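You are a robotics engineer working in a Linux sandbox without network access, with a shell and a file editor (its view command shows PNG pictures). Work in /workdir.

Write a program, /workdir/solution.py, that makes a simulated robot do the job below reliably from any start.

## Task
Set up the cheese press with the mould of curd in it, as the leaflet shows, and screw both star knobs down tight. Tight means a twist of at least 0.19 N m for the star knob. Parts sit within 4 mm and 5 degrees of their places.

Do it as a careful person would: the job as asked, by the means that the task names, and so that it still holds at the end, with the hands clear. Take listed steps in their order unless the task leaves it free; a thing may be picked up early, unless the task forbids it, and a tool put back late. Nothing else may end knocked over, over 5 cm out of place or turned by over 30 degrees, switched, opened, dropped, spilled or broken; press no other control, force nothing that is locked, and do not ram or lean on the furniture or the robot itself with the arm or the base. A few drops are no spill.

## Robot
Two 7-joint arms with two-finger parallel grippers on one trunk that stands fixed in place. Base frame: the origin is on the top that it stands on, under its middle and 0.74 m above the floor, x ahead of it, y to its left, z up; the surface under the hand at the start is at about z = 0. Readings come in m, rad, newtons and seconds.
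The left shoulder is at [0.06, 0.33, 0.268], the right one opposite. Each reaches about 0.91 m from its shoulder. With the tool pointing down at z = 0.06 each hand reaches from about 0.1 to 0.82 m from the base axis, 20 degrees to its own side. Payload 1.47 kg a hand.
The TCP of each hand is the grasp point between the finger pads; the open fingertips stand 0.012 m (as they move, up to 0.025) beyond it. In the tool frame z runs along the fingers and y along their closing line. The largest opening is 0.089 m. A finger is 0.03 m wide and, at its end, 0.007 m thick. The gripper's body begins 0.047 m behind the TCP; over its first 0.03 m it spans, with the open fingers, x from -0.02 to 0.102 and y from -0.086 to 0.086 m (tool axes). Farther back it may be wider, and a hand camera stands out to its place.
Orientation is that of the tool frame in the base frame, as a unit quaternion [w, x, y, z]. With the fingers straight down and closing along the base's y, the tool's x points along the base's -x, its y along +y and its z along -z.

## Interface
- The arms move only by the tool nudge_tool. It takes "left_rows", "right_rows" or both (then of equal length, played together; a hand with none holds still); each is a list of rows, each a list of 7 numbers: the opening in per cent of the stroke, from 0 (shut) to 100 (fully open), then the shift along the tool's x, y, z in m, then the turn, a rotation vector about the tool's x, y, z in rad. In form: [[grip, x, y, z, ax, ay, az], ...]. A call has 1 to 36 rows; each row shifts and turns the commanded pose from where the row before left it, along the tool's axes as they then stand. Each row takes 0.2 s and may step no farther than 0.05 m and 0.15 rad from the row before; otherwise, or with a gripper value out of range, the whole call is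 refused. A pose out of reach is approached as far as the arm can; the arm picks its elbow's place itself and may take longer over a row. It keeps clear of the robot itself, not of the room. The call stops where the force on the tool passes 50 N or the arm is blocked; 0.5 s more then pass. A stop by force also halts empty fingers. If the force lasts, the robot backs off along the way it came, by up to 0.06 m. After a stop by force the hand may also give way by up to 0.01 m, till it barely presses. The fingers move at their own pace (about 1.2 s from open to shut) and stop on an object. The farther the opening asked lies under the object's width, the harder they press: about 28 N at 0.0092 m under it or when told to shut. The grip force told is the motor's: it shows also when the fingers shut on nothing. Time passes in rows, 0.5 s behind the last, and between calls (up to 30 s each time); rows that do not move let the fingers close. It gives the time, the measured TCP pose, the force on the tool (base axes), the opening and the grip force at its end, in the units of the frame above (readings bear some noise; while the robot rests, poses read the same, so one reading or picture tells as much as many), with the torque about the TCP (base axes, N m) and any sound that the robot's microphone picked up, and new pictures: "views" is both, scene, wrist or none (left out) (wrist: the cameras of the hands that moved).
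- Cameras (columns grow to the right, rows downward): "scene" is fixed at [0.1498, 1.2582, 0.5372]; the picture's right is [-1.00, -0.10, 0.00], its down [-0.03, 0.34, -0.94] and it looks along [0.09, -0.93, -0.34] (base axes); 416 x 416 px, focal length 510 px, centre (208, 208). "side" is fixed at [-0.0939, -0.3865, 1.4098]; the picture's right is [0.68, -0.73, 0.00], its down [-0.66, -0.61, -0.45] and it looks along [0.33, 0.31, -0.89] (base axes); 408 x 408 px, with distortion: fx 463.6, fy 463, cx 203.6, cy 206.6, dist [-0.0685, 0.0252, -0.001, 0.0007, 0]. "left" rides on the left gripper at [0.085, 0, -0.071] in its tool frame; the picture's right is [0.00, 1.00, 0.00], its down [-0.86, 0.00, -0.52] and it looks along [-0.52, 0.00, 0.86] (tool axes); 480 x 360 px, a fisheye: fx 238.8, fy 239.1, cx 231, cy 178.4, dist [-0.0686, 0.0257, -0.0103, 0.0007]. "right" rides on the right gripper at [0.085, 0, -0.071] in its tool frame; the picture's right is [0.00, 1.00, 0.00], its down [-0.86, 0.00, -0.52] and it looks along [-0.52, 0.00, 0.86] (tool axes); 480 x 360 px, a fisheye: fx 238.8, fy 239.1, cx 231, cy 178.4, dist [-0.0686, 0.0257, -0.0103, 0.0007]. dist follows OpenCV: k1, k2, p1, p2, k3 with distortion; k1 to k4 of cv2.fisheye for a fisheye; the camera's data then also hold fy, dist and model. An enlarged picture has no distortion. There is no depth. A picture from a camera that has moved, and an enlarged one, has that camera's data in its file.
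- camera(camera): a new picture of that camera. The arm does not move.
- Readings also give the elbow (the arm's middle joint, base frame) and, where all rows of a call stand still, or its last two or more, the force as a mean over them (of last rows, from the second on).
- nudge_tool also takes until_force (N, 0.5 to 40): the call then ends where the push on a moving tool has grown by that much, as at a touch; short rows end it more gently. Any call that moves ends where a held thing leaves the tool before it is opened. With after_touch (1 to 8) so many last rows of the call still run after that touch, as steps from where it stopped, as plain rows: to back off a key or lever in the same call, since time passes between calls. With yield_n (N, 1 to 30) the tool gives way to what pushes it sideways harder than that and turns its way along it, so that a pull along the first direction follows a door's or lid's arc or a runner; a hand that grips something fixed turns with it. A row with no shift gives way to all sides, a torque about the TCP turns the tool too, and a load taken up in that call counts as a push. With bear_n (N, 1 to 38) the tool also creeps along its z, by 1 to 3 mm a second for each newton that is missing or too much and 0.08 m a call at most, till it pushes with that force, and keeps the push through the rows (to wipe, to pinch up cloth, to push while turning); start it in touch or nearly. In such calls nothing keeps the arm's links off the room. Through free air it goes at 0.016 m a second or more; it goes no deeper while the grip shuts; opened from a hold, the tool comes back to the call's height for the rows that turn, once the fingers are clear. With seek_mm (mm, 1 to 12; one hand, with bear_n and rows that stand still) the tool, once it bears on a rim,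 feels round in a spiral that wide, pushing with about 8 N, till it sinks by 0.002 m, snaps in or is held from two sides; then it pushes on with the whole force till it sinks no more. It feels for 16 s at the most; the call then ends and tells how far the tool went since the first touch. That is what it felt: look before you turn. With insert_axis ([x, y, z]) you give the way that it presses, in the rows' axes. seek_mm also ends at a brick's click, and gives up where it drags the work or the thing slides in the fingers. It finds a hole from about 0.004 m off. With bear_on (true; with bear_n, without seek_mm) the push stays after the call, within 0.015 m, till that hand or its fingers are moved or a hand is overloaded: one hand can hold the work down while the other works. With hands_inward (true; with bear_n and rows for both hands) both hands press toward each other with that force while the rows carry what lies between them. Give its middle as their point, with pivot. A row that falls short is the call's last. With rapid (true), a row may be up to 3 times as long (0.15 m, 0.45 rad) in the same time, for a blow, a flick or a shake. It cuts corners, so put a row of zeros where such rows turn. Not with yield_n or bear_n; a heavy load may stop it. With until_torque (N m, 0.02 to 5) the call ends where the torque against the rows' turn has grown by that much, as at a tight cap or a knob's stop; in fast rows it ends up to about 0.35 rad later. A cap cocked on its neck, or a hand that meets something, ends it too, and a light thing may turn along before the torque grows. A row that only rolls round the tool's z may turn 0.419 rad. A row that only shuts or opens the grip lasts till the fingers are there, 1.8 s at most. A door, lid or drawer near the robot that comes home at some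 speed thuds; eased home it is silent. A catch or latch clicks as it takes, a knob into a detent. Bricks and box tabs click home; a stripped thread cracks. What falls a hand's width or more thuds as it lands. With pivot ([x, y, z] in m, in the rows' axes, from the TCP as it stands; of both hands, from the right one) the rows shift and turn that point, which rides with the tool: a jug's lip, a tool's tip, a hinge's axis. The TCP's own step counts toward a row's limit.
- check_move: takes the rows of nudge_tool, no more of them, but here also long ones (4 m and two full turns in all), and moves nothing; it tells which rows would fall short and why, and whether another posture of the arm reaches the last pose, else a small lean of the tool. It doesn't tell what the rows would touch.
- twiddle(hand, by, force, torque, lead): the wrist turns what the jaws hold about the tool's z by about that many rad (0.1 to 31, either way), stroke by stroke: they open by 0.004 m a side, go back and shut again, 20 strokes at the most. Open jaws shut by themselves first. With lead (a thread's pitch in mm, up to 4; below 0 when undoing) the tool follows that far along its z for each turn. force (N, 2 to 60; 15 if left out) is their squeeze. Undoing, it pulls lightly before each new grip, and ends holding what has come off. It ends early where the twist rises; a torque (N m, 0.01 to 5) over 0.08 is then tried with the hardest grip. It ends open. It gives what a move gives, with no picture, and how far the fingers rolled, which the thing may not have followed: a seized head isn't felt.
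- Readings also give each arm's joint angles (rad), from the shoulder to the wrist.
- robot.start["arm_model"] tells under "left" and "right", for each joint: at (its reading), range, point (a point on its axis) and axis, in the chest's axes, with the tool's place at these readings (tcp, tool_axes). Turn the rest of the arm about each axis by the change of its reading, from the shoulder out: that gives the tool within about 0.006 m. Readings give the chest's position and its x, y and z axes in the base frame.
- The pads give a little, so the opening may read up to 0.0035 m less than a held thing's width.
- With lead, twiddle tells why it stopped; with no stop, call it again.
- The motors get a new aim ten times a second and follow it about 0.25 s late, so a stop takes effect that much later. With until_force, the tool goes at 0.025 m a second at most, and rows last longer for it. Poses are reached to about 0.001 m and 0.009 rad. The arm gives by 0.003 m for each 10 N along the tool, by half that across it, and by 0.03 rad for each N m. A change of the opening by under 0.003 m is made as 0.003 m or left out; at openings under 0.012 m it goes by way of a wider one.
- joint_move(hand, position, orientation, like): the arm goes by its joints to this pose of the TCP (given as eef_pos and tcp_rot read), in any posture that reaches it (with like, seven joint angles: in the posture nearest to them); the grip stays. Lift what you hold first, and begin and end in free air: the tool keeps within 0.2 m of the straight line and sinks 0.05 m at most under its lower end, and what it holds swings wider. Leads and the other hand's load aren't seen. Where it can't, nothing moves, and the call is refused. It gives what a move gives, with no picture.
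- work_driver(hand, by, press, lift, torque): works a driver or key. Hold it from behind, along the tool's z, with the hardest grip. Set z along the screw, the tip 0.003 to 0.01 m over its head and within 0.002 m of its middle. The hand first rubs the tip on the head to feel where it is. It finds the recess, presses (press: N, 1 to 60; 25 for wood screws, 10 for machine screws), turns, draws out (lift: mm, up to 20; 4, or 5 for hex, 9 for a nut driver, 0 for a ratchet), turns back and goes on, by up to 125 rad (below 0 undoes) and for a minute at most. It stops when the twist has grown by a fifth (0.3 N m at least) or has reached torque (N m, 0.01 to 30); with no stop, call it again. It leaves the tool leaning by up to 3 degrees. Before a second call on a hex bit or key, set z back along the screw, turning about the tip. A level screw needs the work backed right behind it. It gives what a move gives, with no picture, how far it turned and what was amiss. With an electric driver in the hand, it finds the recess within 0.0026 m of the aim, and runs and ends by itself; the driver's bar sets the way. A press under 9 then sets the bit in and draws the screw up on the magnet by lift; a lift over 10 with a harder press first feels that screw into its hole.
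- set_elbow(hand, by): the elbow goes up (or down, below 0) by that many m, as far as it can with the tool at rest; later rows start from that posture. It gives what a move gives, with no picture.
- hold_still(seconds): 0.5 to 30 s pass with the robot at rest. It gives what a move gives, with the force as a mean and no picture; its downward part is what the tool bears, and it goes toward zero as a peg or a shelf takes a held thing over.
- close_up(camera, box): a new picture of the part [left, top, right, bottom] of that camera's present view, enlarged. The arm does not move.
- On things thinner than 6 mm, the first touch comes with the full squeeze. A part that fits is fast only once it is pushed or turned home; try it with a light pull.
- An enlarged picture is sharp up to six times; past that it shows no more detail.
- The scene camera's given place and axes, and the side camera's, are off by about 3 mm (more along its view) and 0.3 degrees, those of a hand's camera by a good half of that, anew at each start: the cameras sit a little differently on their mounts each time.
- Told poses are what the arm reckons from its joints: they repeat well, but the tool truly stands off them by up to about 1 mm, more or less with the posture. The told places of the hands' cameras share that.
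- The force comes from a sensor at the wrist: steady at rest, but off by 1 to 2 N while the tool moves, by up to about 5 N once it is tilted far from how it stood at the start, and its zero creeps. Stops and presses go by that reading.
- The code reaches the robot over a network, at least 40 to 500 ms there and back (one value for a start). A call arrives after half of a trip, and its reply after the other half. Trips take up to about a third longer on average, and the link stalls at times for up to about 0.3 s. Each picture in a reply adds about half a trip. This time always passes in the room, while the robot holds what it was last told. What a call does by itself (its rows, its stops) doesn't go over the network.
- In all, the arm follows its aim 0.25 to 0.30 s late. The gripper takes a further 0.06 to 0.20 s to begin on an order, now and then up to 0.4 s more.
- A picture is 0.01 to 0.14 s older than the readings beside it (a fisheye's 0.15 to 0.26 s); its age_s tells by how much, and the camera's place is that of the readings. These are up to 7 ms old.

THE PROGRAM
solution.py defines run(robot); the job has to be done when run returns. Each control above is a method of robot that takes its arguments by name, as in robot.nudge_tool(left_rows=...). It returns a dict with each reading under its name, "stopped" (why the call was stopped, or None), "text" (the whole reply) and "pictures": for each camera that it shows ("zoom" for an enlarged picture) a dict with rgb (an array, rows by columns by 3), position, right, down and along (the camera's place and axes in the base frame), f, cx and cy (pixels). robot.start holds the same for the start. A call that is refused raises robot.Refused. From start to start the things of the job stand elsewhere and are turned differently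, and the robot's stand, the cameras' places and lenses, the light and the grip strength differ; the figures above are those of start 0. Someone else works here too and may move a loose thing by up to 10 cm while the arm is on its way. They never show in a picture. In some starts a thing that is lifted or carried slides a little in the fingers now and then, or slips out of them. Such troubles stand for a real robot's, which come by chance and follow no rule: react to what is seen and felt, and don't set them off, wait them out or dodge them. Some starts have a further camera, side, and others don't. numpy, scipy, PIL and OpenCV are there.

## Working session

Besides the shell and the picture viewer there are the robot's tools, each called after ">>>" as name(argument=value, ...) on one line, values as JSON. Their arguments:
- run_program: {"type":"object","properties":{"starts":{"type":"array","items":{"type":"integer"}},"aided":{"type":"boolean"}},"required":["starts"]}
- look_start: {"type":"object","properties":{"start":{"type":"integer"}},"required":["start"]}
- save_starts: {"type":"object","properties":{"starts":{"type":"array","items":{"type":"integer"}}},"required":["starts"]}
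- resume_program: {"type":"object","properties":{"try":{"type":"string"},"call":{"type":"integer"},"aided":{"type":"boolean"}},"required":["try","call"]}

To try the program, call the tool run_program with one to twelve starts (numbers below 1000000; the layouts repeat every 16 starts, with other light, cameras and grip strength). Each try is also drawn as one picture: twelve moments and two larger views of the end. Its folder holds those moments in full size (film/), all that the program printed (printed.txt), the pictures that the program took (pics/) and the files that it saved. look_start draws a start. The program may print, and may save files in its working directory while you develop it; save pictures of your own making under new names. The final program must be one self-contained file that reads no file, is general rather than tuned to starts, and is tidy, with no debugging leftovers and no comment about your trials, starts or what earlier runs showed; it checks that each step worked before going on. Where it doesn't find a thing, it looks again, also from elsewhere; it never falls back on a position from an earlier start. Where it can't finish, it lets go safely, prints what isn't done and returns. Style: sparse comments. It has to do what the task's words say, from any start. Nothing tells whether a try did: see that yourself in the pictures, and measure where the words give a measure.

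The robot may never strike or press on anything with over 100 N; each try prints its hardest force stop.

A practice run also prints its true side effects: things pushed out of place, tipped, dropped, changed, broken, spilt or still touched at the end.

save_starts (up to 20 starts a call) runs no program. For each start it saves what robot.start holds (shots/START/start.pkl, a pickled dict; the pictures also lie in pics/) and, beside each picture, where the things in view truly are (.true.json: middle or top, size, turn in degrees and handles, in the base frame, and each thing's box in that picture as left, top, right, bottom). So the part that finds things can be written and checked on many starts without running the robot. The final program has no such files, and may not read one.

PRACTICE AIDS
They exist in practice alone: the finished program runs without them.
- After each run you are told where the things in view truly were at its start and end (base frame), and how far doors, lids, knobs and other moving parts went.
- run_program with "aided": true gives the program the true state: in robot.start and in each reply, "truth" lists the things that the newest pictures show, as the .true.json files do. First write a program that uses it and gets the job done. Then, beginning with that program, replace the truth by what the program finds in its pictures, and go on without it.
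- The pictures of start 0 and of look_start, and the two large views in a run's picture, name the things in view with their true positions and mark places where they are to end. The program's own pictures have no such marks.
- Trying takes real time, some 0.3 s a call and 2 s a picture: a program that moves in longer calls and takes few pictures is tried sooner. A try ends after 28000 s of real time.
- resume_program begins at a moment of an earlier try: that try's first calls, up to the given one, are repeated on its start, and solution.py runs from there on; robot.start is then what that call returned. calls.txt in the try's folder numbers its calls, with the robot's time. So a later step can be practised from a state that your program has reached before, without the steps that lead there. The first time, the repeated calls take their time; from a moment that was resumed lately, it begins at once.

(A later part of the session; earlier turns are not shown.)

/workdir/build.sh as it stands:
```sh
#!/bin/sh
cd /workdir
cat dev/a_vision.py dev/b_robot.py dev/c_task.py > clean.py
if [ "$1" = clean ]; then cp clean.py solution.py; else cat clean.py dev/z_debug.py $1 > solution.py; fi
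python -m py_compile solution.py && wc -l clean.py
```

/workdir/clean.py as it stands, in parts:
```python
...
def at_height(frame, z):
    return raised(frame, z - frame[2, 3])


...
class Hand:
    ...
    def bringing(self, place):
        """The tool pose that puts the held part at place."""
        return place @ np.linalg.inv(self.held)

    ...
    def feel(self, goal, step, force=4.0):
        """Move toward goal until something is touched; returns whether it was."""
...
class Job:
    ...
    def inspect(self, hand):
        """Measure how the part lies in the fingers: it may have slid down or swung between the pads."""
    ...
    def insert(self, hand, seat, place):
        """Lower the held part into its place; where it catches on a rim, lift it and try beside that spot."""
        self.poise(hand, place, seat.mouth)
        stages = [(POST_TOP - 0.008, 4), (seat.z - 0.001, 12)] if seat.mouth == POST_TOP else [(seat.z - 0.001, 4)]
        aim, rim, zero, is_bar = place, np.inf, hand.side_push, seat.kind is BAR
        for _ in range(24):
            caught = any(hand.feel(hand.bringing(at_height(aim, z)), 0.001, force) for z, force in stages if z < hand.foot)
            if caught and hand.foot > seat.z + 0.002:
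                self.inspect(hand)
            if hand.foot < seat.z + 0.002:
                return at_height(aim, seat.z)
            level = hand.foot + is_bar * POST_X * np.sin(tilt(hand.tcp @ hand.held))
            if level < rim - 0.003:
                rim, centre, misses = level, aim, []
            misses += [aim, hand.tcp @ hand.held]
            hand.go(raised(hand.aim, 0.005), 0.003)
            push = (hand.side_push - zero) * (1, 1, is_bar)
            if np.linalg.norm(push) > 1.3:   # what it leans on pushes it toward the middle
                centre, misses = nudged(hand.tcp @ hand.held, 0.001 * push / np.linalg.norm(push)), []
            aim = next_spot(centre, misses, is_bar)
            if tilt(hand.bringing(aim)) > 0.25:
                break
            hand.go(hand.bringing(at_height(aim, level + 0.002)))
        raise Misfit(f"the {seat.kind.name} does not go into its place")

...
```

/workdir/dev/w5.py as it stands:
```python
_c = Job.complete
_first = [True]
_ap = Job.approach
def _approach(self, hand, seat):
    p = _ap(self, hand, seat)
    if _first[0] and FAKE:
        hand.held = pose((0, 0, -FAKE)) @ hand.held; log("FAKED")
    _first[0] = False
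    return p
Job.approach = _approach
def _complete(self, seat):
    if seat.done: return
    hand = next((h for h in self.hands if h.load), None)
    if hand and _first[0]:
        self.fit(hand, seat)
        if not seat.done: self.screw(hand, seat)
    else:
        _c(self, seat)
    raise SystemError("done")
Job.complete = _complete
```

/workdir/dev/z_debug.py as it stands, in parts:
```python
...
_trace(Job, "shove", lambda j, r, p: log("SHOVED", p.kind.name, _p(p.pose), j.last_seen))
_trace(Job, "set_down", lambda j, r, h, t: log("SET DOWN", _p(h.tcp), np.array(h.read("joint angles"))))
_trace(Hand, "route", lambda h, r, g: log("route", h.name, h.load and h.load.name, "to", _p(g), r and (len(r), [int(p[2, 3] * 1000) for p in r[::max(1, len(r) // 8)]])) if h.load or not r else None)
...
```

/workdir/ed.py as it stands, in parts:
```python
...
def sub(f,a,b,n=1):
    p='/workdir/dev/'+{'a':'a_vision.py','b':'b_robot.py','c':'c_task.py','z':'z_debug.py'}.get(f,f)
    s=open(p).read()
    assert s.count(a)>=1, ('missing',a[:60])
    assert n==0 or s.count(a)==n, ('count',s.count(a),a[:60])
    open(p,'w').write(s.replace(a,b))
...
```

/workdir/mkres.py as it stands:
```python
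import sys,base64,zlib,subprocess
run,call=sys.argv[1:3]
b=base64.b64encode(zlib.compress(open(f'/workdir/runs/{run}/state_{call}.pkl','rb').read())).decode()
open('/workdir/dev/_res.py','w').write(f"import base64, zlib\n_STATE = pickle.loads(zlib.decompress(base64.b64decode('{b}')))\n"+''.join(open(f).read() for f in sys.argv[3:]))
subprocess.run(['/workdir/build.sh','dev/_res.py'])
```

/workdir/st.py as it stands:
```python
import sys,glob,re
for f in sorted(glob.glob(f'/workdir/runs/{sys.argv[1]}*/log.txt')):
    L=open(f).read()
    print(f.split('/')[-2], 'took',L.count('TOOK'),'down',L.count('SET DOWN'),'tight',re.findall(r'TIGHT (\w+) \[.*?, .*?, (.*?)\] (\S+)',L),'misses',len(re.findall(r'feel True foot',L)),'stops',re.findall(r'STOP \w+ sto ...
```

>>> run_program(starts=[157,158,160,161,162,163,164,165,166,167,168,169])

```text
start 157: the program ran to its end; ended at 1085 s after 572 calls; force stops 0; side effects: none; picture: runs/059_start157/film.png
truly, at the start (base frame, m): press base middle [0.374, -0.059, 0.111], turned -94.0 degrees; whey dish middle [0.418, 0.174, 0.012], turned 93.0 degrees; curd mould middle [0.554, -0.359, 0.037], turned 150.0 degrees; follower disc middle [0.124, -0.027, 0.019], turned -106.0 degrees; pusher block middle [0.351, -0.361, 0.032], turned 112.0 degrees; press bar middle [0.246, -0.105, 0.009], turned -89.0 degrees; press spring middle [0.06, 0.135, 0.018], turned 167.0 degrees; thrust washer middle [0.232, -0.29, 0.005], turned -95.0 degrees; press spring middle [0.29, 0.19, 0.018], turned -126.0 degrees; thrust washer middle [0.223, -0.398, 0.005], turned -140.0 degrees; star knob middle [0.153, -0.183, 0.014], turned 167.0 degrees; star knob middle [0.408, -0.438, 0.014], turned -40.0 degrees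; leaflet middle [0.624, 0.25, 0.133], turned -89.0 degrees
truly, at the end (base frame, m): press base middle [0.374, -0.059, 0.111], turned -94.0 degrees; whey dish middle [0.373, -0.06, 0.042], turned 24.0 degrees; curd mould middle [0.374, -0.059, 0.071], turned -128.0 degrees; follower disc middle [0.374, -0.059, 0.103], turned -141.0 degrees; pusher block middle [0.374, -0.059, 0.129], turned 153.0 degrees; press bar middle [0.374, -0.059, 0.159], turned -95.0 degrees; press spring middle [0.38, 0.029, 0.186], turned 138.0 degrees; thrust washer middle [0.367, -0.147, 0.208], turned -52.0 degrees; press spring middle [0.367, -0.146, 0.186], turned -56.0 degrees; thrust washer middle [0.38, 0.029, 0.208], turned -174.0 degrees; star knob middle [0.381, 0.029, 0.228], turned -68.0 degrees; star knob middle [0.367, -0.147, 0.228], turned 99.0 degrees
Mishap: the curd mould has moved
[123 191s] HUNTED curd mould [ 612.4 -332.1    0.  -102.2    0. ] axis [0. 0. 1.] seated False
Mishap: the left hand stopped: stopped in row 7 (left hand): the held thing left the tool; the commanded pose is now the measured 
[296 531s] HUNTED press spring [ 175.02   55.15    0.   -152.24    0.  ] axis [0. 0. 1.] seated False
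The press is set up and both knobs are tight.

start 158: the program ran to its end; ended at 988 s after 510 calls; force stops 0; side effects: none; picture: runs/059_start158/film.png
truly, at the start (base frame, m): press base middle [0.352, 0.096, 0.111], turned -93.0 degrees; whey dish middle [0.419, 0.306, 0.012], turned -96.0 degrees; curd mould middle [0.42, -0.101, 0.037], turned -100.0 degrees; follower disc middle [0.196, 0.318, 0.019], turned -81.0 degrees; pusher block middle [0.393, -0.297, 0.032], turned 163.0 degrees; press bar middle [0.178, 0.082, 0.009], turned -94.0 degrees; press spring middle [0.293, 0.374, 0.018], turned 116.0 degrees; thrust washer middle [0.316, -0.168, 0.005], turned 155.0 degrees; press spring middle [0.438, 0.43, 0.018], turned -154.0 degrees; thrust washer middle [0.284, -0.257, 0.005], turned 125.0 degrees; star knob middle [0.497, 0.016, 0.014], turned -124.0 degrees; star knob middle [0.151, -0.145, 0.014], turned -169.0 degrees; leaflet middle [0.634, 0.36, 0.133], turned -95.0 degrees
truly, at the end (base frame, m): press base middle [0.352, 0.096, 0.111], turned -93.0 degrees; whey dish middle [0.352, 0.095, 0.042], turned 147.0 degrees; curd mould middle [0.352, 0.095, 0.071], turned -148.0 degrees; follower disc middle [0.351, 0.096, 0.103], turned -114.0 degrees; pusher block middle [0.351, 0.097, 0.129], turned -155.0 degrees; press bar middle [0.351, 0.096, 0.159], turned 87.0 degrees; press spring middle [0.356, 0.184, 0.186], turned 40.0 degrees; thrust washer middle [0.346, 0.009, 0.208], turned -177.0 degrees; press spring middle [0.346, 0.009, 0.186], turned -146.0 degrees; thrust washer middle [0.356, 0.185, 0.208], turned 134.0 degrees; star knob middle [0.347, 0.009, 0.228], turned -49.0 degrees;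 star knob middle [0.357, 0.184, 0.228], turned -109.0 degrees
Mishap: the thrust washer is not properly in the fingers
[316 578s] HUNTED thrust washer [ 222.57 -198.43    0.     32.29    0.  ] axis [0. 0. 1.] seated False
The press is set up and both knobs are tight.

start 160: the program ran to its end; ended at 1069 s after 529 calls; force stops 0; side effects: none; picture: runs/059_start160/film.png
truly, at the start (base frame, m): press base middle [0.381, 0.02, 0.111], turned -93.0 degrees; whey dish middle [0.41, 0.295, 0.012], turned 30.0 degrees; curd mould middle [0.452, -0.183, 0.037], turned -92.0 degrees; follower disc middle [0.222, 0.22, 0.019], turned -11.0 degrees; pusher block middle [0.556, -0.249, 0.032], turned 94.0 degrees; press bar middle [0.116, 0.038, 0.009], turned -98.0 degrees; press spring middle [0.186, 0.38, 0.018], turned 56.0 degrees; thrust washer middle [0.224, -0.162, 0.005], turned -85.0 degrees; press spring middle [0.218, 0.318, 0.018], turned -154.0 degrees; thrust washer middle [0.414, -0.415, 0.005], turned -168.0 degrees; star knob middle [0.311, -0.338, 0.014], turned 67.0 degrees; star knob middle [0.567, -0.002, 0.014], turned -82.0 degrees; leaflet middle [0.655, 0.266, 0.133], turned -85.0 degrees
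truly, at the end (base frame, m): press base middle [0.381, 0.02, 0.111], turned -93.0 degrees; whey dish middle [0.382, 0.02, 0.042], turned -30.0 degrees; curd mould middle [0.382, 0.021, 0.071], turned -21.0 degrees; follower disc middle [0.382, 0.02, 0.103], turned -28.0 degrees; pusher block middle [0.382, 0.021, 0.129], turned 122.0 degrees; press bar middle [0.381, 0.021, 0.159], turned -92.0 degrees; press spring middle [0.386, 0.108, 0.186], turned -26.0 degrees; thrust washer middle [0.385, 0.108, 0.208], turned 163.0 degrees; press spring middle [0.377, -0.067, 0.186], turned -100.0 degrees; thrust washer middle [0.378, -0.067, 0.208], turned -94.0 degrees; star knob middle [0.377, -0.068, 0.228], turned 161.0 degrees; star knob middle [0.385, 0.108, 0.228], turned -20.0 degrees
The press is set up and both knobs are tight.

start 161: the program ran to its end; ended at 1023 s after 516 calls; force stops 0; side effects: none; picture: runs/059_start161/film.png
truly, at the start (base frame, m): press base middle [0.38, 0.018, 0.111], turned -97.0 degrees; whey dish middle [0.361, 0.282, 0.012], turned 176.0 degrees; curd mould middle [0.535, -0.184, 0.037], turned 172.0 degrees; follower disc middle [0.191, 0.325, 0.019], turned 78.0 degrees; pusher block middle [0.243, -0.306, 0.032], turned -162.0 degrees; press bar middle [0.232, 0.081, 0.009], turned -92.0 degrees; press spring middle [0.172, 0.109, 0.018], turned 23.0 degrees; thrust washer middle [0.326, -0.389, 0.005], turned 74.0 degrees; press spring middle [0.526, 0.059, 0.018], turned 135.0 degrees; thrust washer middle [0.473, -0.364, 0.005], turned -59.0 degrees; star knob middle [0.15, -0.043, 0.014], turned -163.0 degrees; star knob middle [0.342, -0.249, 0.014], turned 176.0 degrees; leaflet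 middle [0.657, 0.3, 0.133], turned -90.0 degrees
truly, at the end (base frame, m): press base middle [0.38, 0.018, 0.111], turned -97.0 degrees; whey dish middle [0.38, 0.017, 0.042], turned 83.0 degrees; curd mould middle [0.381, 0.018, 0.071], turned -119.0 degrees; follower disc middle [0.381, 0.018, 0.103], turned 40.0 degrees; pusher block middle [0.38, 0.018, 0.129], turned -124.0 degrees; press bar middle [0.38, 0.017, 0.159], turned 83.0 degrees; press spring middle [0.369, -0.069, 0.186], turned 136.0 degrees; thrust washer middle [0.369, -0.069, 0.208], turned 138.0 degrees; press spring middle [0.39, 0.105, 0.186], turned 67.0 degrees; thrust washer middle [0.391, 0.105, 0.208], turned -126.0 degrees; star knob middle [0.391, 0.105, 0.228], turned 35.0 degrees; star knob middle [0.369, -0.069, 0.228], turned -86.0 degrees
Mishap: the left hand stopped: stopped in row 7 (left hand): the held thing left the tool; the commanded pose is now the measured 
[92 128s] HUNTED whey dish [356.31 258.85   0.   -64.43   0.  ] axis [0. 0. 1.] seated False
The press is set up and both knobs are tight.

start 162: the program ran to its end; ended at 1012 s after 530 calls; force stops 0; side effects: none; picture: runs/059_start162/film.png
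truly, at the start (base frame, m): press base middle [0.417, -0.052, 0.111], turned 73.0 degrees; whey dish middle [0.32, 0.231, 0.012], turned -112.0 degrees; curd mould middle [0.5, -0.297, 0.037], turned 37.0 degrees; follower disc middle [0.29, 0.466, 0.019], turned 102.0 degrees; pusher block middle [0.286, -0.426, 0.032], turned 86.0 degrees; press bar middle [0.215, -0.051, 0.009], turned -86.0 degrees; press spring middle [0.423, 0.359, 0.018], turned -121.0 degrees; thrust washer middle [0.106, -0.254, 0.005], turned -69.0 degrees; press spring middle [0.208, 0.26, 0.018], turned 177.0 degrees; thrust washer middle [0.197, -0.358, 0.005], turned 25.0 degrees; star knob middle [0.114, 0.013, 0.014], turned 58.0 degrees; star knob middle [0.343, -0.266, 0.014], turned 160.0 degrees; leaflet middle [0.619, 0.333, 0.133], turned -84.0 degrees
truly, at the end (base frame, m): press base middle [0.417, -0.051, 0.111], turned 73.0 degrees; whey dish middle [0.418, -0.052, 0.042], turned 131.0 degrees; curd mould middle [0.418, -0.051, 0.071], turned 144.0 degrees; follower disc middle [0.418, -0.051, 0.103], turned 26.0 degrees; pusher block middle [0.418, -0.051, 0.129], turned 144.0 degrees; press bar middle [0.417, -0.051, 0.159], turned -107.0 degrees; press spring middle [0.392, -0.135, 0.186], turned -23.0 degrees; thrust washer middle [0.443, 0.033, 0.208], turned 155.0 degrees; press spring middle [0.443, 0.033, 0.186], turned 126.0 degrees; thrust washer middle [0.392, -0.135, 0.208], turned 79.0 degrees; star knob middle [0.443, 0.033, 0.228], turned -171.0 degrees; star knob middle [0.392, -0.136, 0.228], turned -153.0 degrees
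Mishap: the right hand stopped: stopped in row 8 (right hand): the held thing left the tool; the commanded pose is now the measure
[135 203s] HUNTED curd mould [ 525.58 -252.39    0.    -44.69    0.  ] axis [0. 0. 1.] seated False
The press is set up and both knobs are tight.

start 163: the program ran to its end; ended at 624 s after 309 calls; force stops 0; side effects: none; picture: runs/059_start163/film.png
truly, at the start (base frame, m): press base middle [0.407, -0.117, 0.111], turned 172.0 degrees; whey dish middle [0.4, 0.185, 0.012], turned 132.0 degrees; curd mould middle [0.387, -0.448, 0.037], turned -104.0 degrees; follower disc middle [0.147, 0.103, 0.019], turned -4.0 degrees; pusher block middle [0.19, -0.429, 0.032], turned 33.0 degrees; press bar middle [0.228, -0.1, 0.009], turned -90.0 degrees; press spring middle [0.294, 0.323, 0.018], turned 47.0 degrees; thrust washer middle [0.244, -0.344, 0.005], turned -33.0 degrees; press spring middle [0.271, 0.112, 0.018], turned -84.0 degrees; thrust washer middle [0.558, -0.265, 0.005], turned 0.0 degrees; star knob middle [0.171, -0.177, 0.014], turned 5.0 degrees; star knob middle [0.285, -0.27, 0.014], turned 149.0 degrees; leaflet middle [0.633, 0.225, 0.133], turned -83.0 degrees
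truly, at the end (base frame, m): press base middle [0.407, -0.117, 0.111], turned 172.0 degrees; whey dish middle [0.407, -0.117, 0.042], turned 173.0 degrees; curd mould middle [0.406, -0.116, 0.071], turned -81.0 degrees; follower disc middle [0.407, -0.116, 0.103], turned 19.0 degrees; pusher block middle [0.406, -0.117, 0.129], turned 101.0 degrees; press bar middle [0.42, -0.389, 0.009], turned -52.0 degrees; press spring middle [0.294, 0.323, 0.018], turned 47.0 degrees; thrust washer middle [0.244, -0.344, 0.005], turned -33.0 degrees; press spring middle [0.271, 0.112, 0.018], turned -84.0 degrees; thrust washer middle [0.558, -0.265, 0.005], turned 0.0 degrees; star knob middle [0.171, -0.177, 0.014], turned 5.0 degrees; star knob middle [0.285, -0.27, 0.014], turned 149.0 degrees
Mishap: the press bar does not go into its place
TypeError: <lambda>() got an unexpected keyword argument 'until_force'

start 164: the program ran to its end; ended at 909 s after 509 calls; force stops 0; side effects: none; picture: runs/059_start164/film.png
truly, at the start (base frame, m): press base middle [0.368, -0.1, 0.111], turned -90.0 degrees; whey dish middle [0.419, 0.187, 0.012], turned -109.0 degrees; curd mould middle [0.399, -0.529, 0.037], turned 42.0 degrees; follower disc middle [0.151, 0.038, 0.019], turned 37.0 degrees; pusher block middle [0.26, -0.483, 0.032], turned -5.0 degrees; press bar middle [0.158, -0.141, 0.009], turned 39.0 degrees; press spring middle [0.344, 0.324, 0.018], turned -1.0 degrees; thrust washer middle [0.201, -0.35, 0.005], turned 135.0 degrees; press spring middle [0.187, 0.174, 0.018], turned 72.0 degrees; thrust washer middle [0.538, -0.275, 0.005], turned 88.0 degrees; star knob middle [0.312, -0.348, 0.014], turned -80.0 degrees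; star knob middle [0.379, -0.338, 0.014], turned -144.0 degrees; leaflet middle [0.628, 0.222, 0.133], turned -85.0 degrees
truly, at the end (base frame, m): press base middle [0.368, -0.1, 0.111], turned -90.0 degrees; whey dish middle [0.369, -0.1, 0.042], turned -147.0 degrees; curd mould middle [0.369, -0.1, 0.071], turned 160.0 degrees; follower disc middle [0.369, -0.1, 0.103], turned -9.0 degrees; pusher block middle [0.368, -0.1, 0.129], turned 55.0 degrees; press bar middle [0.369, -0.101, 0.159], turned 89.0 degrees; press spring middle [0.367, -0.188, 0.186], turned -52.0 degrees; thrust washer middle [0.368, -0.012, 0.208], turned 89.0 degrees; press spring middle [0.369, -0.012, 0.186], turned 52.0 degrees; thrust washer middle [0.368, -0.189, 0.208], turned 143.0 degrees; star knob middle [0.368, -0.188, 0.228], turned 42.0 degrees; star knob middle [0.369, -0.012, 0.228], turned 40.0 degrees
The press is set up and both knobs are tight.

start 165: the program ran to its end; ended at 1144 s after 555 calls; force stops 0; side effects: none; picture: runs/059_start165/film.png
truly, at the start (base frame, m): press base middle [0.357, 0.042, 0.111], turned -84.0 degrees; whey dish middle [0.379, 0.269, 0.012], turned -105.0 degrees; curd mould middle [0.459, -0.241, 0.037], turned -113.0 degrees; follower disc middle [0.292, 0.441, 0.019], turned 164.0 degrees; pusher block middle [0.262, -0.367, 0.032], turned 51.0 degrees; press bar middle [0.207, 0.04, 0.009], turned -91.0 degrees; press spring middle [0.167, 0.19, 0.018], turned 93.0 degrees; thrust washer middle [0.142, -0.054, 0.005], turned -11.0 degrees; press spring middle [0.083, 0.178, 0.018], turned -125.0 degrees; thrust washer middle [0.342, -0.147, 0.005], turned 31.0 degrees; star knob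 middle [0.351, -0.366, 0.014], turned -48.0 degrees; star knob middle [0.524, -0.015, 0.014], turned 75.0 degrees; leaflet middle [0.635, 0.303, 0.133], turned -88.0 degrees
truly, at the end (base frame, m): press base middle [0.357, 0.042, 0.111], turned -84.0 degrees; whey dish middle [0.357, 0.042, 0.042], turned 156.0 degrees; curd mould middle [0.357, 0.042, 0.071], turned -33.0 degrees; follower disc middle [0.357, 0.043, 0.103], turned 62.0 degrees; pusher block middle [0.357, 0.042, 0.129], turned 117.0 degrees; press bar middle [0.356, 0.042, 0.159], turned 96.0 degrees; press spring middle [0.366, -0.045, 0.186], turned -119.0 degrees; thrust washer middle [0.366, -0.045, 0.208], turned -20.0 degrees; press spring middle [0.347, 0.129, 0.186], turned -105.0 degrees; thrust washer middle [0.347, 0.129, 0.208], turned -143.0 degrees; star knob middle [0.366, -0.045, 0.228], turned 51.0 degrees; star knob middle [0.347, 0.129, 0.228], turned 51.0 degrees
Mishap: the left hand stopped: stopped in row 7 (left hand): the held thing left the tool; the commanded pose is now the measured 
[157 274s] HUNTED follower disc [310.16 401.69   0.    24.62   0.  ] axis [0. 0. 1.] seated False
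Mishap: the press spring is not properly in the fingers
[285 549s] HUNTED press spring [241.54 213.55   0.   154.38   0.  ] axis [0. 0. 1.] seated False
Mishap: the left hand stopped: stopped in row 5 (left hand): the held thing left the tool; the commanded pose is now the measured 
[305 583s] HUNTED press spring [241.83 212.78   0.   163.77   0.  ] axis [0. 0. 1.] seated False
The press is set up and both knobs are tight.

start 166: the program ran to its end; ended at 988 s after 566 calls; force stops 0; side effects: none; picture: runs/059_start166/film.png
truly, at the start (base frame, m): press base middle [0.38, -0.142, 0.111], turned -166.0 degrees; whey dish middle [0.338, 0.123, 0.012], turned -19.0 degrees; curd mould middle [0.343, -0.448, 0.037], turned -143.0 degrees; follower disc middle [0.118, 0.202, 0.019], turned 56.0 degrees; pusher block middle [0.217, -0.457, 0.032], turned -138.0 degrees; press bar middle [0.176, -0.115, 0.009], turned -95.0 degrees; press spring middle [0.22, 0.324, 0.018], turned 14.0 degrees; thrust washer middle [-0.011, -0.256, 0.005], turned -108.0 degrees; press spring middle [0.189, 0.078, 0.018], turned 5.0 degrees; thrust washer middle [0.244, -0.316, 0.005], turned 90.0 degrees; star knob middle [0.097, -0.209, 0.014], turned -115.0 degrees; star knob middle [0.102, -0.134, 0.014], turned -148.0 degrees; leaflet middle [0.551, 0.206, 0.133], turned -91.0 degrees
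truly, at the end (base frame, m): press base middle [0.38, -0.142, 0.111], turned -166.0 degrees; whey dish middle [0.381, -0.142, 0.042], turned -47.0 degrees; curd mould middle [0.381, -0.141, 0.071], turned -114.0 degrees; follower disc middle [0.381, -0.142, 0.103], turned 54.0 degrees; pusher block middle [0.38, -0.142, 0.129], turned -34.0 degrees; press bar middle [0.38, -0.141, 0.159], turned -166.0 degrees; press spring middle [0.466, -0.121, 0.186], turned 57.0 degrees; thrust washer middle [0.466, -0.121, 0.208], turned -80.0 degrees; press spring middle [0.295, -0.163, 0.186], turned -38.0 degrees; thrust washer middle [0.295, -0.163, 0.208], turned 119.0 degrees; star knob middle [0.466, -0.121, 0.228], turned -35.0 degrees; star knob middle [0.295, -0.163, 0.228], turned 148.0 degrees
The press is set up and both knobs are tight.

start 167: the program ran to its end; ended at 1024 s after 568 calls; force stops 0; side effects: none; picture: runs/059_start167/film.png
truly, at the start (base frame, m): press base middle [0.361, -0.065, 0.111], turned -101.0 degrees; whey dish middle [0.406, 0.284, 0.012], turned -156.0 degrees; curd mould middle [0.585, -0.28, 0.037], turned 56.0 degrees; follower disc middle [0.254, 0.16, 0.019], turned -84.0 degrees; pusher block middle [0.374, -0.398, 0.032], turned -74.0 degrees; press bar middle [0.136, -0.024, 0.009], turned -80.0 degrees; press spring middle [0.451, 0.131, 0.018], turned -24.0 degrees; thrust washer middle [0.286, -0.251, 0.005], turned -27.0 degrees; press spring middle [0.235, 0.302, 0.018], turned 24.0 degrees; thrust washer middle [0.445, -0.328, 0.005], turned 21.0 degrees; star knob middle [0.517, -0.16, 0.014], turned 24.0 degrees; star knob middle [0.105, -0.191, 0.014], turned 125.0 degrees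; leaflet middle [0.622, 0.218, 0.133], turned -90.0 degrees
truly, at the end (base frame, m): press base middle [0.361, -0.065, 0.111], turned -101.0 degrees; whey dish middle [0.36, -0.065, 0.042], turned 139.0 degrees; curd mould middle [0.36, -0.065, 0.071], turned 136.0 degrees; follower disc middle [0.362, -0.065, 0.103], turned -95.0 degrees; pusher block middle [0.362, -0.065, 0.129], turned -27.0 degrees; press bar middle [0.362, -0.065, 0.159], turned -101.0 degrees; press spring middle [0.345, -0.151, 0.186], turned -153.0 degrees; thrust washer middle [0.378, 0.021, 0.208], turned -112.0 degrees; press spring middle [0.378, 0.022, 0.186], turned -14.0 degrees; thrust washer middle [0.346, -0.151, 0.208], turned 120.0 degrees; star knob middle [0.345, -0.151, 0.228], turned 91.0 degrees; star knob middle [0.378, 0.022, 0.228], turned -133.0 degrees
Mishap: the left hand stopped: stopped in row 19 (left hand): the held thing left the tool; the commanded pose is now the measured
[297 500s] HUNTED press spring [410.28  95.7   10.97 159.45  89.92] axis [-0.9364  0.351   0.0014] seated False
Mishap: the right hand stopped: stopped in row 9 (right hand): the held thing left the tool; the commanded pose is now the measure
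[374 643s] HUNTED thrust washer [ 375.59 -333.86    0.    -16.91    0.  ] axis [0. 0. 1.] seated False
The press is set up and both knobs are tight.

start 168: the program ran to its end; ended at 1122 s after 549 calls; force stops 0; side effects: none; picture: runs/059_start168/film.png
truly, at the start (base frame, m): press base middle [0.444, -0.085, 0.111], turned -28.0 degrees; whey dish middle [0.347, 0.154, 0.012], turned -87.0 degrees; curd mould middle [0.468, -0.334, 0.037], turned -22.0 degrees; follower disc middle [0.226, 0.314, 0.019], turned 144.0 degrees; pusher block middle [0.311, -0.275, 0.032], turned -119.0 degrees; press bar middle [0.257, -0.058, 0.009], turned -88.0 degrees; press spring middle [0.455, 0.25, 0.018], turned 105.0 degrees; thrust washer middle [0.336, -0.454, 0.005], turned 165.0 degrees; press spring middle [0.163, 0.163, 0.018], turned -46.0 degrees; thrust washer middle [0.094, -0.189, 0.005], turned -68.0 degrees; star knob middle [0.147, 0.048, 0.014], turned -159.0 degrees; star knob middle [0.2, -0.159, 0.014], turned -88.0 degrees; leaflet middle [0.62, 0.367, 0.133], turned -99.0 degrees
truly, at the end (base frame, m): press base middle [0.444, -0.085, 0.111], turned -28.0 degrees; whey dish middle [0.445, -0.085, 0.042], turned -92.0 degrees; curd mould middle [0.444, -0.084, 0.071], turned -50.0 degrees; follower disc middle [0.445, -0.084, 0.103], turned 70.0 degrees; pusher block middle [0.445, -0.084, 0.129], turned -90.0 degrees; press bar middle [0.445, -0.084, 0.159], turned -29.0 degrees; press spring middle [0.521, -0.127, 0.186], turned 119.0 degrees; thrust washer middle [0.521, -0.127, 0.208], turned -43.0 degrees; press spring middle [0.367, -0.043, 0.186], turned 17.0 degrees; thrust washer middle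 [0.368, -0.043, 0.208], turned -157.0 degrees; star knob middle [0.522, -0.127, 0.228], turned -88.0 degrees; star knob middle [0.367, -0.043, 0.228], turned 44.0 degrees
Mishap: the pusher block is not properly in the fingers
[198 355s] HUNTED pusher block [ 389.12 -330.66    0.    -26.55    0.  ] axis [0. 0. 1.] seated False
The press is set up and both knobs are tight.

start 169: the program ran to its end; ended at 997 s after 494 calls; force stops 0; side effects: none; picture: runs/059_start169/film.png
truly, at the start (base frame, m): press base middle [0.4, -0.028, 0.111], turned 108.0 degrees; whey dish middle [0.453, 0.26, 0.012], turned -8.0 degrees; curd mould middle [0.387, -0.465, 0.037], turned 73.0 degrees; follower disc middle [0.3, 0.192, 0.019], turned 65.0 degrees; pusher block middle [0.344, -0.338, 0.032], turned 69.0 degrees; press bar middle [0.134, 0.15, 0.009], turned -115.0 degrees; press spring middle [0.206, 0.345, 0.018], turned 106.0 degrees; thrust washer middle [0.222, -0.076, 0.005], turned 152.0 degrees; press spring middle [0.276, 0.346, 0.018], turned 87.0 degrees; thrust washer middle [0.199, -0.259, 0.005], turned -133.0 degrees; star knob middle [0.567, -0.256, 0.014], turned -167.0 degrees; star knob middle [0.196, -0.012, 0.014], turned 72.0 degrees; leaflet middle [0.669, 0.314, 0.133], turned -92.0 degrees
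truly, at the end (base frame, m): press base middle [0.4, -0.028, 0.111], turned 108.0 degrees; whey dish middle [0.401, -0.029, 0.042], turned -10.0 degrees; curd mould middle [0.401, -0.028, 0.071], turned -151.0 degrees; follower disc middle [0.4, -0.028, 0.103], turned 68.0 degrees; pusher block middle [0.4, -0.028, 0.129], turned 117.0 degrees; press bar middle [0.4, -0.029, 0.159], turned -72.0 degrees; press spring middle [0.374, 0.055, 0.186], turned 71.0 degrees; thrust washer middle [0.427, -0.112, 0.208], turned 140.0 degrees; press spring middle [0.427, -0.112, 0.186], turned 73.0 degrees; thrust washer middle [0.374, 0.056, 0.208], turned 150.0 degrees; star knob middle [0.374, 0.056, 0.228], turned -13.0 degrees; star knob middle [0.427, -0.112, 0.228], turned 122.0 degrees
The press is set up and both knobs are tight.
```

```bash
cd /workdir && sed -i 's/lambda j, r, h, t: log("SET DOWN"/lambda j, r, h, t, **k: log("SET DOWN"/' dev/z_debug.py && awk '/FITTED pusher/,0' runs/059_start163/log.txt | grep -v "match .* press bar 0\.[0-4]" | cut -c1-200 | head -150; python st.py 059
```

```text
[199 391s] === FITTED pusher block [ 406.42 -117.55   98.     66.36    0.  ] rel base [-0.  0. 98.]
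[202 398s] match 73 pusher block 0.65 [ 406.45 -117.55   98.     66.36    0.  ] d [0.03 0.   0.  ]
[203 398s] match 74 post 0.93 [ 493.04 -130.08    0.    171.52    0.  ] d [-0.42  0.44  0.  ]
[204 398s] match 75 post 0.99 [ 318.66 -104.21    0.    171.52    0.  ] d [-0.72  0.37  0.  ]
[204 398s] CENTRED [ 406.42 -117.55   98.     66.36    0.  ]
[208 408s] match 76 press bar 1.00 [ 227.44 -100.22    0.     89.84    0.  ] d [4.27 1.22 0.  ]
[209 412s] settle err [ 0.2 -0.  -0.1] rot [ 1. -3.  1.] F [ 0.3 -0.2 -0.5] w 0.0536 gf 0.0
[210 415s] feel False foot [228.2  -66.9   27.1   89.92   0.26] err [ 0.7  0.3 -0.2] rot [ 1. -4.  1.] F [ 0.3 -0.2 -0.4] w 0.0536 gf 0.1
[211 417s] fingers 0.024 err [ 0.6 -0.1 -0.3] rot [-3.  0. -6.] F [ 0.4 -0.5 -0.4] w 0.036 gf 27.8
[212 419s] TOOK right press bar lean 0 held [-32.8446  -0.      27.093 ] q [ 1.285 -0.131 -0.302  2.81  -0.091  0.459 -0.496]
[213 419s] route right press bar to [560.91 -84.97 277.09 171.52   0.  ] (27, [69, 140, 200, 260, 265, 265, 265, 265, 271])
[215 426s] match 77 post 0.85 [ 493.56 -129.52    0.    171.52    0.  ] d [0.1  1.01 0.  ]
[216 426s] route right press bar to [386.83 -59.03 277.09 171.52   0.  ] (10, [277, 277, 277, 277, 277, 277, 277, 277, 277, 277])
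[218 430s] match 78 post 0.87 [ 318.68 -104.62    0.    171.52    0.  ] d [-0.7  -0.04  0.  ]
[219 430s] match 79 press bar 0.73 [418.85 -64.12 249.49 171.59   0.38] d [ 0.32 -0.29 -0.23]
[219 430s] match 80 press bar 0.73 [418.89 -64.13 249.49 171.59   0.44] d [ 0.27 -0.29 -0.23]
[219 430s] match 81 press bar 0.73 [419.01 -64.14 249.33 171.58   0.52] d [ 0.14 -0.31 -5.07]
[219 430s] match 82 press bar 0.58 [417.44 -64.99 242.71 170.97   3.37] d [ 1.58 -1.37 -3.45]
[219 430s] held True [-32.527   -0.2905  26.8595] axis [ 0.004  0.    -1.   ] err [-0.1  0.1 -0.6] rot [-4. -2. -2.] F [ 0.4 -0.3 -1.5] w 0.036 gf 27.9
[222 439s] settle err [-0.   0.2  0.1] rot [-3. -1. -0.] F [ 0.5 -0.4 -1.6] w 0.036 gf 28.0
[223 442s] feel False foot [ 406.19 -117.16  214.49  171.86    0.27] err [0.  0.  0.4] rot [-4. -2. -1.] F [ 0.3 -0.2 -1.8] w 0.036 gf 28.3
[225 458s] feel False foot [ 407.3  -116.97  152.8   171.63    1.04] err [0.7 0.3 3.2] rot [ -4. -18.  -5.] F [ 0.3 -1.4  5.7] w 0.036 gf 27.8
[228 463s] feel False foot [ 406.07 -117.28  152.73  171.86    0.91] err [0.6 0.4 3.2] rot [ -1. -16.  -7.] F [ 0.1 -2.8  5.2] w 0.036 gf 28.2
[231 468s] feel False foot [ 407.24 -117.89  152.96  172.1     0.81] err [-0.   0.2  3.5] rot [  1. -14.  -3.] F [-2.8 -1.9  5.7] w 0.036 gf 28.2
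[234 474s] feel False foot [ 406.63 -117.55  152.77  172.1     0.8 ] err [0.6 0.4 3.3] rot [ -1. -14.  -9.] F [-0.1 -1.7  4.8] w 0.036 gf 27.7
[237 479s] feel False foot [ 407.2  -117.93  153.15  172.55    0.26] err [0.1 0.6 4. ] rot [ -3.  -4. -12.] F [-4.   0.1  6.7] w 0.036 gf 27.7
[240 484s] feel False foot [ 407.46 -116.83  152.81  171.86    0.7 ] err [0.2 0.7 3.4] rot [ -3. -12.  -4.] F [-2.3 -0.1  5.6] w 0.036 gf 28.1
[243 489s] feel False foot [ 407.34 -117.82  152.65  172.33    0.62] err [-0.5  0.7  3.3] rot [ -5. -10.  -5.] F [-2.9 -2.   5.8] w 0.036 gf 27.8
[246 494s] feel False foot [ 406.75 -116.88  152.41  171.86    0.73] err [0.6 0.1 3. ] rot [ -5. -12.  -9.] F [-0.7 -3.8  5. ] w 0.036 gf 28.1
[249 500s] feel False foot [ 406.13 -117.42  152.31  171.52    0.7 ] err [0.4 0.4 2.9] rot [ -3. -12.  -4.] F [ 0.2 -0.9  4.4] w 0.036 gf 27.4
[252 505s] feel False foot [ 405.41 -117.94  152.5   171.29    0.69] err [0.8 0.1 3.1] rot [  1. -12.  -0.] F [ 3.8 -0.5  1.6] w 0.036 gf 28.0
[255 511s] feel False foot [ 406.93 -117.78  152.64  171.06    0.59] err [0.  0.3 3.3] rot [ -3. -10.  -4.] F [-1.6 -1.5  5.1] w 0.036 gf 27.3
[258 516s] feel False foot [ 406.79 -118.9   152.34  171.63    0.57] err [ 0.  -0.1  3. ] rot [ -1. -10.  -7.] F [-1.1 -0.4  5.3] w 0.036 gf 27.8
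[261 521s] feel False foot [ 406.2  -117.4   152.51  171.29    0.73] err [0.5 0.2 3.1] rot [ -5. -12.  -1.] F [-0.7 -2.6  5.4] w 0.036 gf 27.3
[264 527s] feel False foot [ 406.54 -117.71  152.54  171.18    0.59] err [0.  0.  3.2] rot [ -3. -10.  -3.] F [-0.5 -1.4  3.3] w 0.036 gf 28.2
[267 532s] feel False foot [ 407.27 -117.07  152.65  171.52    0.62] err [ 0.1 -0.7  3.3] rot [ -5. -10.   1.] F [-0.8 -4.1  4.2] w 0.036 gf 28.2
[270 537s] feel False foot [ 406.55 -117.79  152.21  171.75    0.7 ] err [0.4 0.1 2.8] rot [ -3. -12.  -2.] F [-0.7 -1.5  5.4] w 0.036 gf 28.4
[273 542s] feel False foot [ 405.45 -117.29  152.31  171.75    0.7 ] err [0.6 0.9 2.9] rot [ -3. -12.  -1.] F [ 0.9 -2.   4.6] w 0.036 gf 28.3
[276 548s] feel False foot [ 407.   -118.08  152.45  171.86    0.62] err [0.2 0.  3.1] rot [ -5. -10.  -7.] F [-0.5 -2.2  3.9] w 0.036 gf 28.1
[279 553s] feel False foot [ 406.27 -117.99  152.28  172.1     0.47] err [0.7 0.4 3. ] rot [-3. -8. -1.] F [-0.6 -0.8  3.4] w 0.036 gf 28.2
[282 558s] feel False foot [ 407.24 -118.    152.51  172.33    0.34] err [0.  0.9 3.3] rot [ -1.  -6. -11.] F [-1.3  1.1  4.7] w 0.036 gf 27.5
[285 564s] feel False foot [ 407.39 -117.59  152.24  171.75    0.59] err [ 0.5 -0.   2.9] rot [ -3. -10.  -3.] F [-1.7 -0.2  5.2] w 0.036 gf 27.6
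[288 569s] feel False foot [ 406.15 -117.3   152.25  171.29    0.62] err [ 0.2 -0.2  2.9] rot [ -5. -10.  -6.] F [-0.5 -2.6  5.6] w 0.036 gf 28.1
[291 574s] feel False foot [ 406.72 -117.79  152.24  172.1     0.59] err [0.4 0.2 2.9] rot [ -3. -10. -10.] F [-1.5 -2.7  6.2] w 0.036 gf 27.9
[294 580s] feel False foot [ 406.43 -117.11  152.31  171.63    0.73] err [0.4 0.6 2.9] rot [ -5. -12.  -3.] F [-1.1 -1.6  5.5] w 0.036 gf 27.7
[296 582s] TROUBLE the press bar does not go into its place
Mishap: the press bar does not go into its place
[300 591s] route right press bar to [ 400.58 -364.03   66.99  127.3     0.23] (22, [286, 264, 257, 231, 193, 156, 120, 89, 71, 71, 71])
[303 609s] match 86 press bar 0.66 [ 417.63 -389.58   38.18  126.67    2.05] d [ 1.57 -0.32  2.56]
[303 609s] match 87 press bar 1.00 [ 418.39 -390.09   36.19  127.23    5.47] d [ 0.69 -0.01  4.54]
[303 609s] match 88 press bar 1.00 [ 418.42 -390.12   36.1   127.23    5.43] d [ 0.67 -0.01 -0.36]
[303 609s] match 89 press bar 0.64 [ 418.81 -389.22   31.48  126.64    2.17] d [ 1.15  0.84 -0.75]
[303 609s] match 90 press bar 0.58 [ 419.16 -390.13   28.82  126.92    0.6 ] d [ 0.23  0.57 -3.09]
[303 609s] held True [-31.8328  -0.3054  31.4038] axis [-0.0921  0.     -0.9957] err [-0.8 -0.4  0.5] rot [ 0.  0. -3.] F [ 0.3 -0.4 -1.8] w 0.036 gf 27.5
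[305 614s] settle err [ 0.1 -0.2  0.2] rot [-2. -2.  0.] F [ 0.1 -0.3 -1.4] w 0.036 gf 27.8
[306 616s] feel False foot [ 419.65 -389.83    6.12  127.45    0.1 ] err [-0.4  0.2  0.1] rot [-2. -1.  1.] F [-0.1 -0.2 -1.5] w 0.036 gf 27.7
[307 619s] feel True foot [ 419.35 -389.93    1.02  127.45    0.1 ] err [-0.7  0.1 -0. ] rot [-2. -1.  1.] F [ 0.  -0.1 -1. ] w 0.036 gf 27.7
[308 621s] fingers 0.044 err [-0.7  0.1 -0.1] rot [1. 0. 1.] F [ 0.3 -0.3 -0.8] w 0.0444 gf 0.1
Traceback (most recent call last):
  File "solution.py", line 1889, in run
    try: job.run()
         ~~~~~~~^^
  File "solution.py", line 1769, in run
    self.persist(self.complete, seat)
    ~~~~~~~~~~~~^^^^^^^^^^^^^^^^^^^^^
  File "solution.py", line 1737, in persist
    self.recover()
    ~~~~~~~~~~~~^^
  File "solution.py", line 1821, in f
    r = g(self, *a, **k); after(self, r, *a, **k); return r
  File "solution.py", line 1729, in recover
    self.set_down(hand, hand, until_force=8)
    ~~~~~~~~~~~~~^^^^^^^^^^^^^^^^^^^^^^^^^^^
  File "solution.py", line 1821, in f
    r = g(self, *a, **k); after(self, r, *a, **k); return r
                          ~~~~~^^^^^^^^^^^^^^^^^^
TypeError: <lambda>() got an unexpected keyword argument 'until_force'
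[309 623s] end
059_start157 took 16 down 4 tight [('True', '0.31', '0.01'), ('True', '0.3', '-0.01')] misses 13 stops []
059_start158 took 14 down 3 tight [('True', '0.29', '-0.01'), ('True', '0.33', '0.03')] misses 10 stops []
059_start160 took 14 down 3 tight [('True', '0.3', '-0.02'), ('True', '0.32', '0.0')] misses 8 stops []
059_start161 took 14 down 2 tight [('True', '0.35', '0.02'), ('True', '0.34', '0.01')] misses 9 stops []
059_start162 took 15 down 3 tight [('True', '0.29', '-0.01'), ('True', '0.33', '0.0')] misses 8 stops []
059_start163 took 6 down 1 tight [] misses 3 stops []
059_start164 took 14 down 3 tight [('True', '0.34', '0.01'), ('True', '0.35', '0.01')] misses 10 stops []
059_start165 took 15 down 2 tight [('True', '0.29', '-0.01'), ('True', '0.29', '-0.01')] misses 8 stops []
059_start166 took 18 down 7 tight [('True', '0.32', '0.01'), ('True', '0.32', '0.0')] misses 12 stops []
059_start167 took 16 down 3 tight [('True', '0.35', '0.01'), ('True', '0.32', '0.02')] misses 11 stops []
059_start168 took 15 down 4 tight [('True', '0.28', '-0.01'), ('True', '0.31', '-0.01')] misses 8 stops []
059_start169 took 13 down 2 tight [('True', '0.28', '-0.01'), ('True', '0.28', '-0.01')] misses 9 stops []
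```

```bash
cd /workdir && cat ed.py && python - <<'EOF'
from ed import *
sub('c','''            caught = any(hand.feel(hand.bringing(at_height(aim, z)), 0.001, force) for z, force in stages if z < hand.foot)
            if caught and hand.foot > seat.z + 0.002:
                self.inspect(hand)
''','''            for z, force in stages:
                if z < hand.foot and hand.feel(hand.bringing(at_height(aim, z)), 0.001, force):
                    break
            if hand.foot > seat.z + 0.002:
                self.inspect(hand)
''')
EOF
echo "FAKE = 0" > dev/_f.py; python mkres.py 059_start163 212 dev/_f.py dev/w5.py
```

```text
import sys
def sub(f,a,b,n=1):
    p='/workdir/dev/'+{'a':'a_vision.py','b':'b_robot.py','c':'c_task.py','z':'z_debug.py'}.get(f,f)
    s=open(p).read()
    assert s.count(a)>=1, ('missing',a[:60])
    assert n==0 or s.count(a)==n, ('count',s.count(a),a[:60])
    open(p,'w').write(s.replace(a,b))
def between(f,start,end,new):
    p='/workdir/dev/'+{'a':'a_vision.py','b':'b_robot.py','c':'c_task.py','z':'z_debug.py'}.get(f,f)
    s=open(p).read(); i=s.index(start); j=s.index(end,i+1) if end else len(s)
    open(p,'w').write(s[:i]+new+s[j:])
1782 clean.py
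```

>>> resume_program(try="059_start163", call=212)

```text
start 163: the program ran to its end; ended at 488 s after 31 calls; force stops 0; side effects: none; picture: runs/060_start163/film.png
truly, at the start (base frame, m): press base middle [0.407, -0.117, 0.111], turned 172.0 degrees; whey dish middle [0.4, 0.185, 0.012], turned 132.0 degrees; curd mould middle [0.387, -0.448, 0.037], turned -104.0 degrees; follower disc middle [0.147, 0.103, 0.019], turned -4.0 degrees; pusher block middle [0.19, -0.429, 0.032], turned 33.0 degrees; press bar middle [0.228, -0.1, 0.009], turned -90.0 degrees; press spring middle [0.294, 0.323, 0.018], turned 47.0 degrees; thrust washer middle [0.244, -0.344, 0.005], turned -33.0 degrees; press spring middle [0.271, 0.112, 0.018], turned -84.0 degrees; thrust washer middle [0.558, -0.265, 0.005], turned 0.0 degrees; star knob middle [0.171, -0.177, 0.014], turned 5.0 degrees; star knob middle [0.285, -0.27, 0.014], turned 149.0 degrees; leaflet middle [0.633, 0.225, 0.133], turned -83.0 degrees
truly, at the end (base frame, m): press base middle [0.407, -0.117, 0.111], turned 172.0 degrees; whey dish middle [0.407, -0.118, 0.042], turned 172.0 degrees; curd mould middle [0.406, -0.117, 0.071], turned -81.0 degrees; follower disc middle [0.407, -0.118, 0.103], turned 18.0 degrees; pusher block middle [0.407, -0.117, 0.129], turned 99.0 degrees; press bar middle [0.406, -0.116, 0.159], turned -8.0 degrees; press spring middle [0.294, 0.323, 0.018], turned 47.0 degrees; thrust washer middle [0.244, -0.344, 0.005], turned -33.0 degrees; press spring middle [0.271, 0.112, 0.018], turned -84.0 degrees; thrust washer middle [0.558, -0.265, 0.005], turned 0.0 degrees; star knob middle [0.171, -0.177, 0.014], turned 5.0 degrees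; star knob middle [0.285, -0.27, 0.014], turned 149.0 degrees; leaflet middle [0.633, 0.225, 0.133], turned -83.0 degrees
raise SystemError("done")
SystemError: done
```

```bash
cd /workdir && grep -v "match .* press bar 0\.[0-4]" runs/060_start163/log.txt | cut -c1-200 | head -50
```

```text
[216 0s] route right press bar to [560.91 -84.97 277.09 171.52   0.  ] (27, [69, 140, 200, 260, 265, 265, 265, 265, 271])
[218 429s] match 1 post 0.91 [ 493.18 -129.41    0.    171.52    0.  ] d [-0.28  1.12  0.  ]
[219 429s] route right press bar to [386.83 -59.03 277.09 171.52   0.  ] (10, [277, 277, 277, 277, 277, 277, 277, 277, 277, 277])
[221 433s] match 2 post 0.87 [ 318.75 -104.53    0.    171.52    0.  ] d [-0.63  0.05  0.  ]
[222 433s] match 3 press bar 0.75 [418.9  -64.5  250.4  171.4    0.48] d [ 0.32 -0.3  -0.26]
[222 433s] match 4 press bar 0.75 [418.93 -64.51 250.39 171.4    0.52] d [ 0.29 -0.3  -0.25]
[222 433s] match 5 press bar 0.75 [419.1  -64.52 250.21 171.39   0.59] d [ 0.12 -0.31 -5.07]
[222 433s] match 6 press bar 0.56 [418.11 -63.15 243.14 172.08   3.28] d [ 1.3   0.9  -3.01]
[222 433s] held True [-32.524   -0.299   26.8371] axis [ 0.0044  0.     -1.    ] err [-0.  -0.1  0.1] rot [-6. -2. -6.] F [ 0.5 -0.4 -1.5] w 0.036 gf 27.8
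[228 447s] settle err [-0.1 -0.3  0. ] rot [ 1. -0. -0.] F [ 2.9 -0.9 -1.6] w 0.036 gf 28.2
[229 450s] feel False foot [ 405.89 -117.1   213.96  171.85    0.13] err [-0.  -0.2  0. ] rot [ 2.  2. -1.] F [ 0.5 -0.2 -1.6] w 0.036 gf 28.3
[231 460s] feel True foot [ 406.59 -116.88  182.82  171.73    0.38] err [0.5 0.1 4.6] rot [ 1. -6. -3.] F [1.1 0.2 0.3] w 0.036 gf 28.1
[232 460s] match 10 press bar 0.66 [ 406.69 -117.01  184.13  171.91    1.89] d [-0.14 -0.12 -1.33]
[232 460s] match 11 press bar 0.63 [ 407.01 -117.03  184.18  171.73    2.9 ] d [-0.46 -0.1  -1.38]
[232 460s] match 12 press bar 0.58 [ 407.93 -117.14  184.09  171.62    4.5 ] d [-1.38 -0.06 -6.29]
[232 460s] match 13 press bar 0.54 [ 406.16 -118.12  175.83  171.05    0.55] d [ 0.23 -1.29 -3.04]
[232 460s] held True [-32.6612  -0.422   25.5044] axis [ 0.0318 -0.     -0.9995] err [0.5 0.1 4.6] rot [ 1. -6. -3.] F [1.1 0.2 0.3] w 0.036 gf 28.1
[236 475s] feel False foot [ 406.16 -117.23  153.9   171.52    0.79] err [ 1.1 -0.4  4.5] rot [  1. -14.  -2.] F [ 5.4 -1.2  0.6] w 0.036 gf 27.5
[237 475s] match 17 press bar 0.61 [ 405.91 -117.13  154.17  171.77    1.05] d [ 0.23 -0.03 -0.32]
[237 475s] match 18 press bar 0.59 [ 406.58 -117.14  154.49  171.4     3.75] d [-0.43  0.07 -0.65]
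[237 475s] match 19 press bar 0.59 [ 406.92 -117.19  154.27  171.45    4.26] d [-0.68  0.08 -5.44]
[237 475s] match 20 press bar 0.50 [ 405.53 -118.19  145.44  170.89    0.63] d [ 0.47 -1.13 -1.59]
[237 475s] held True [-32.4295  -0.4515  25.1828] axis [ 0.0381 -0.0001 -0.9993] err [ 1.1 -0.4  4.5] rot [  1. -14.  -2.] F [ 5.4 -1.2  0.6] w 0.036 gf 27.5
[240 482s] feel False foot [ 405.16 -117.18  151.33  171.64    0.14] err [-1.4  0.4  2.4] rot [ 1.  2. -1.] F [ 0.6 -0.3 -0.2] w 0.036 gf 27.7
[241 484s] fingers 0.044 err [-1.4  0.3  1.5] rot [ 2.  4. -1.] F [ 0.4  0.  -0.7] w 0.0444 gf 0.0
[243 487s] match 24 press bar 0.82 [ 406.03 -116.55  150.    171.59    0.  ] d [-0.61  1.04  0.  ]
[243 487s] === FITTED press bar [ 406.63 -117.6   150.    171.72    0.  ] rel base [ -0.2168   0.011  150.    ]
Traceback (most recent call last):
  File "solution.py", line 1891, in run
    try: job.run()
         ~~~~~~~^^
  File "solution.py", line 1771, in run
    self.persist(self.complete, seat)
    ~~~~~~~~~~~~^^^^^^^^^^^^^^^^^^^^^
  File "solution.py", line 1743, in persist
    return step(*arguments)
  File "solution.py", line 1922, in _complete
    raise SystemError("done")
SystemError: done
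[243 487s] end
```

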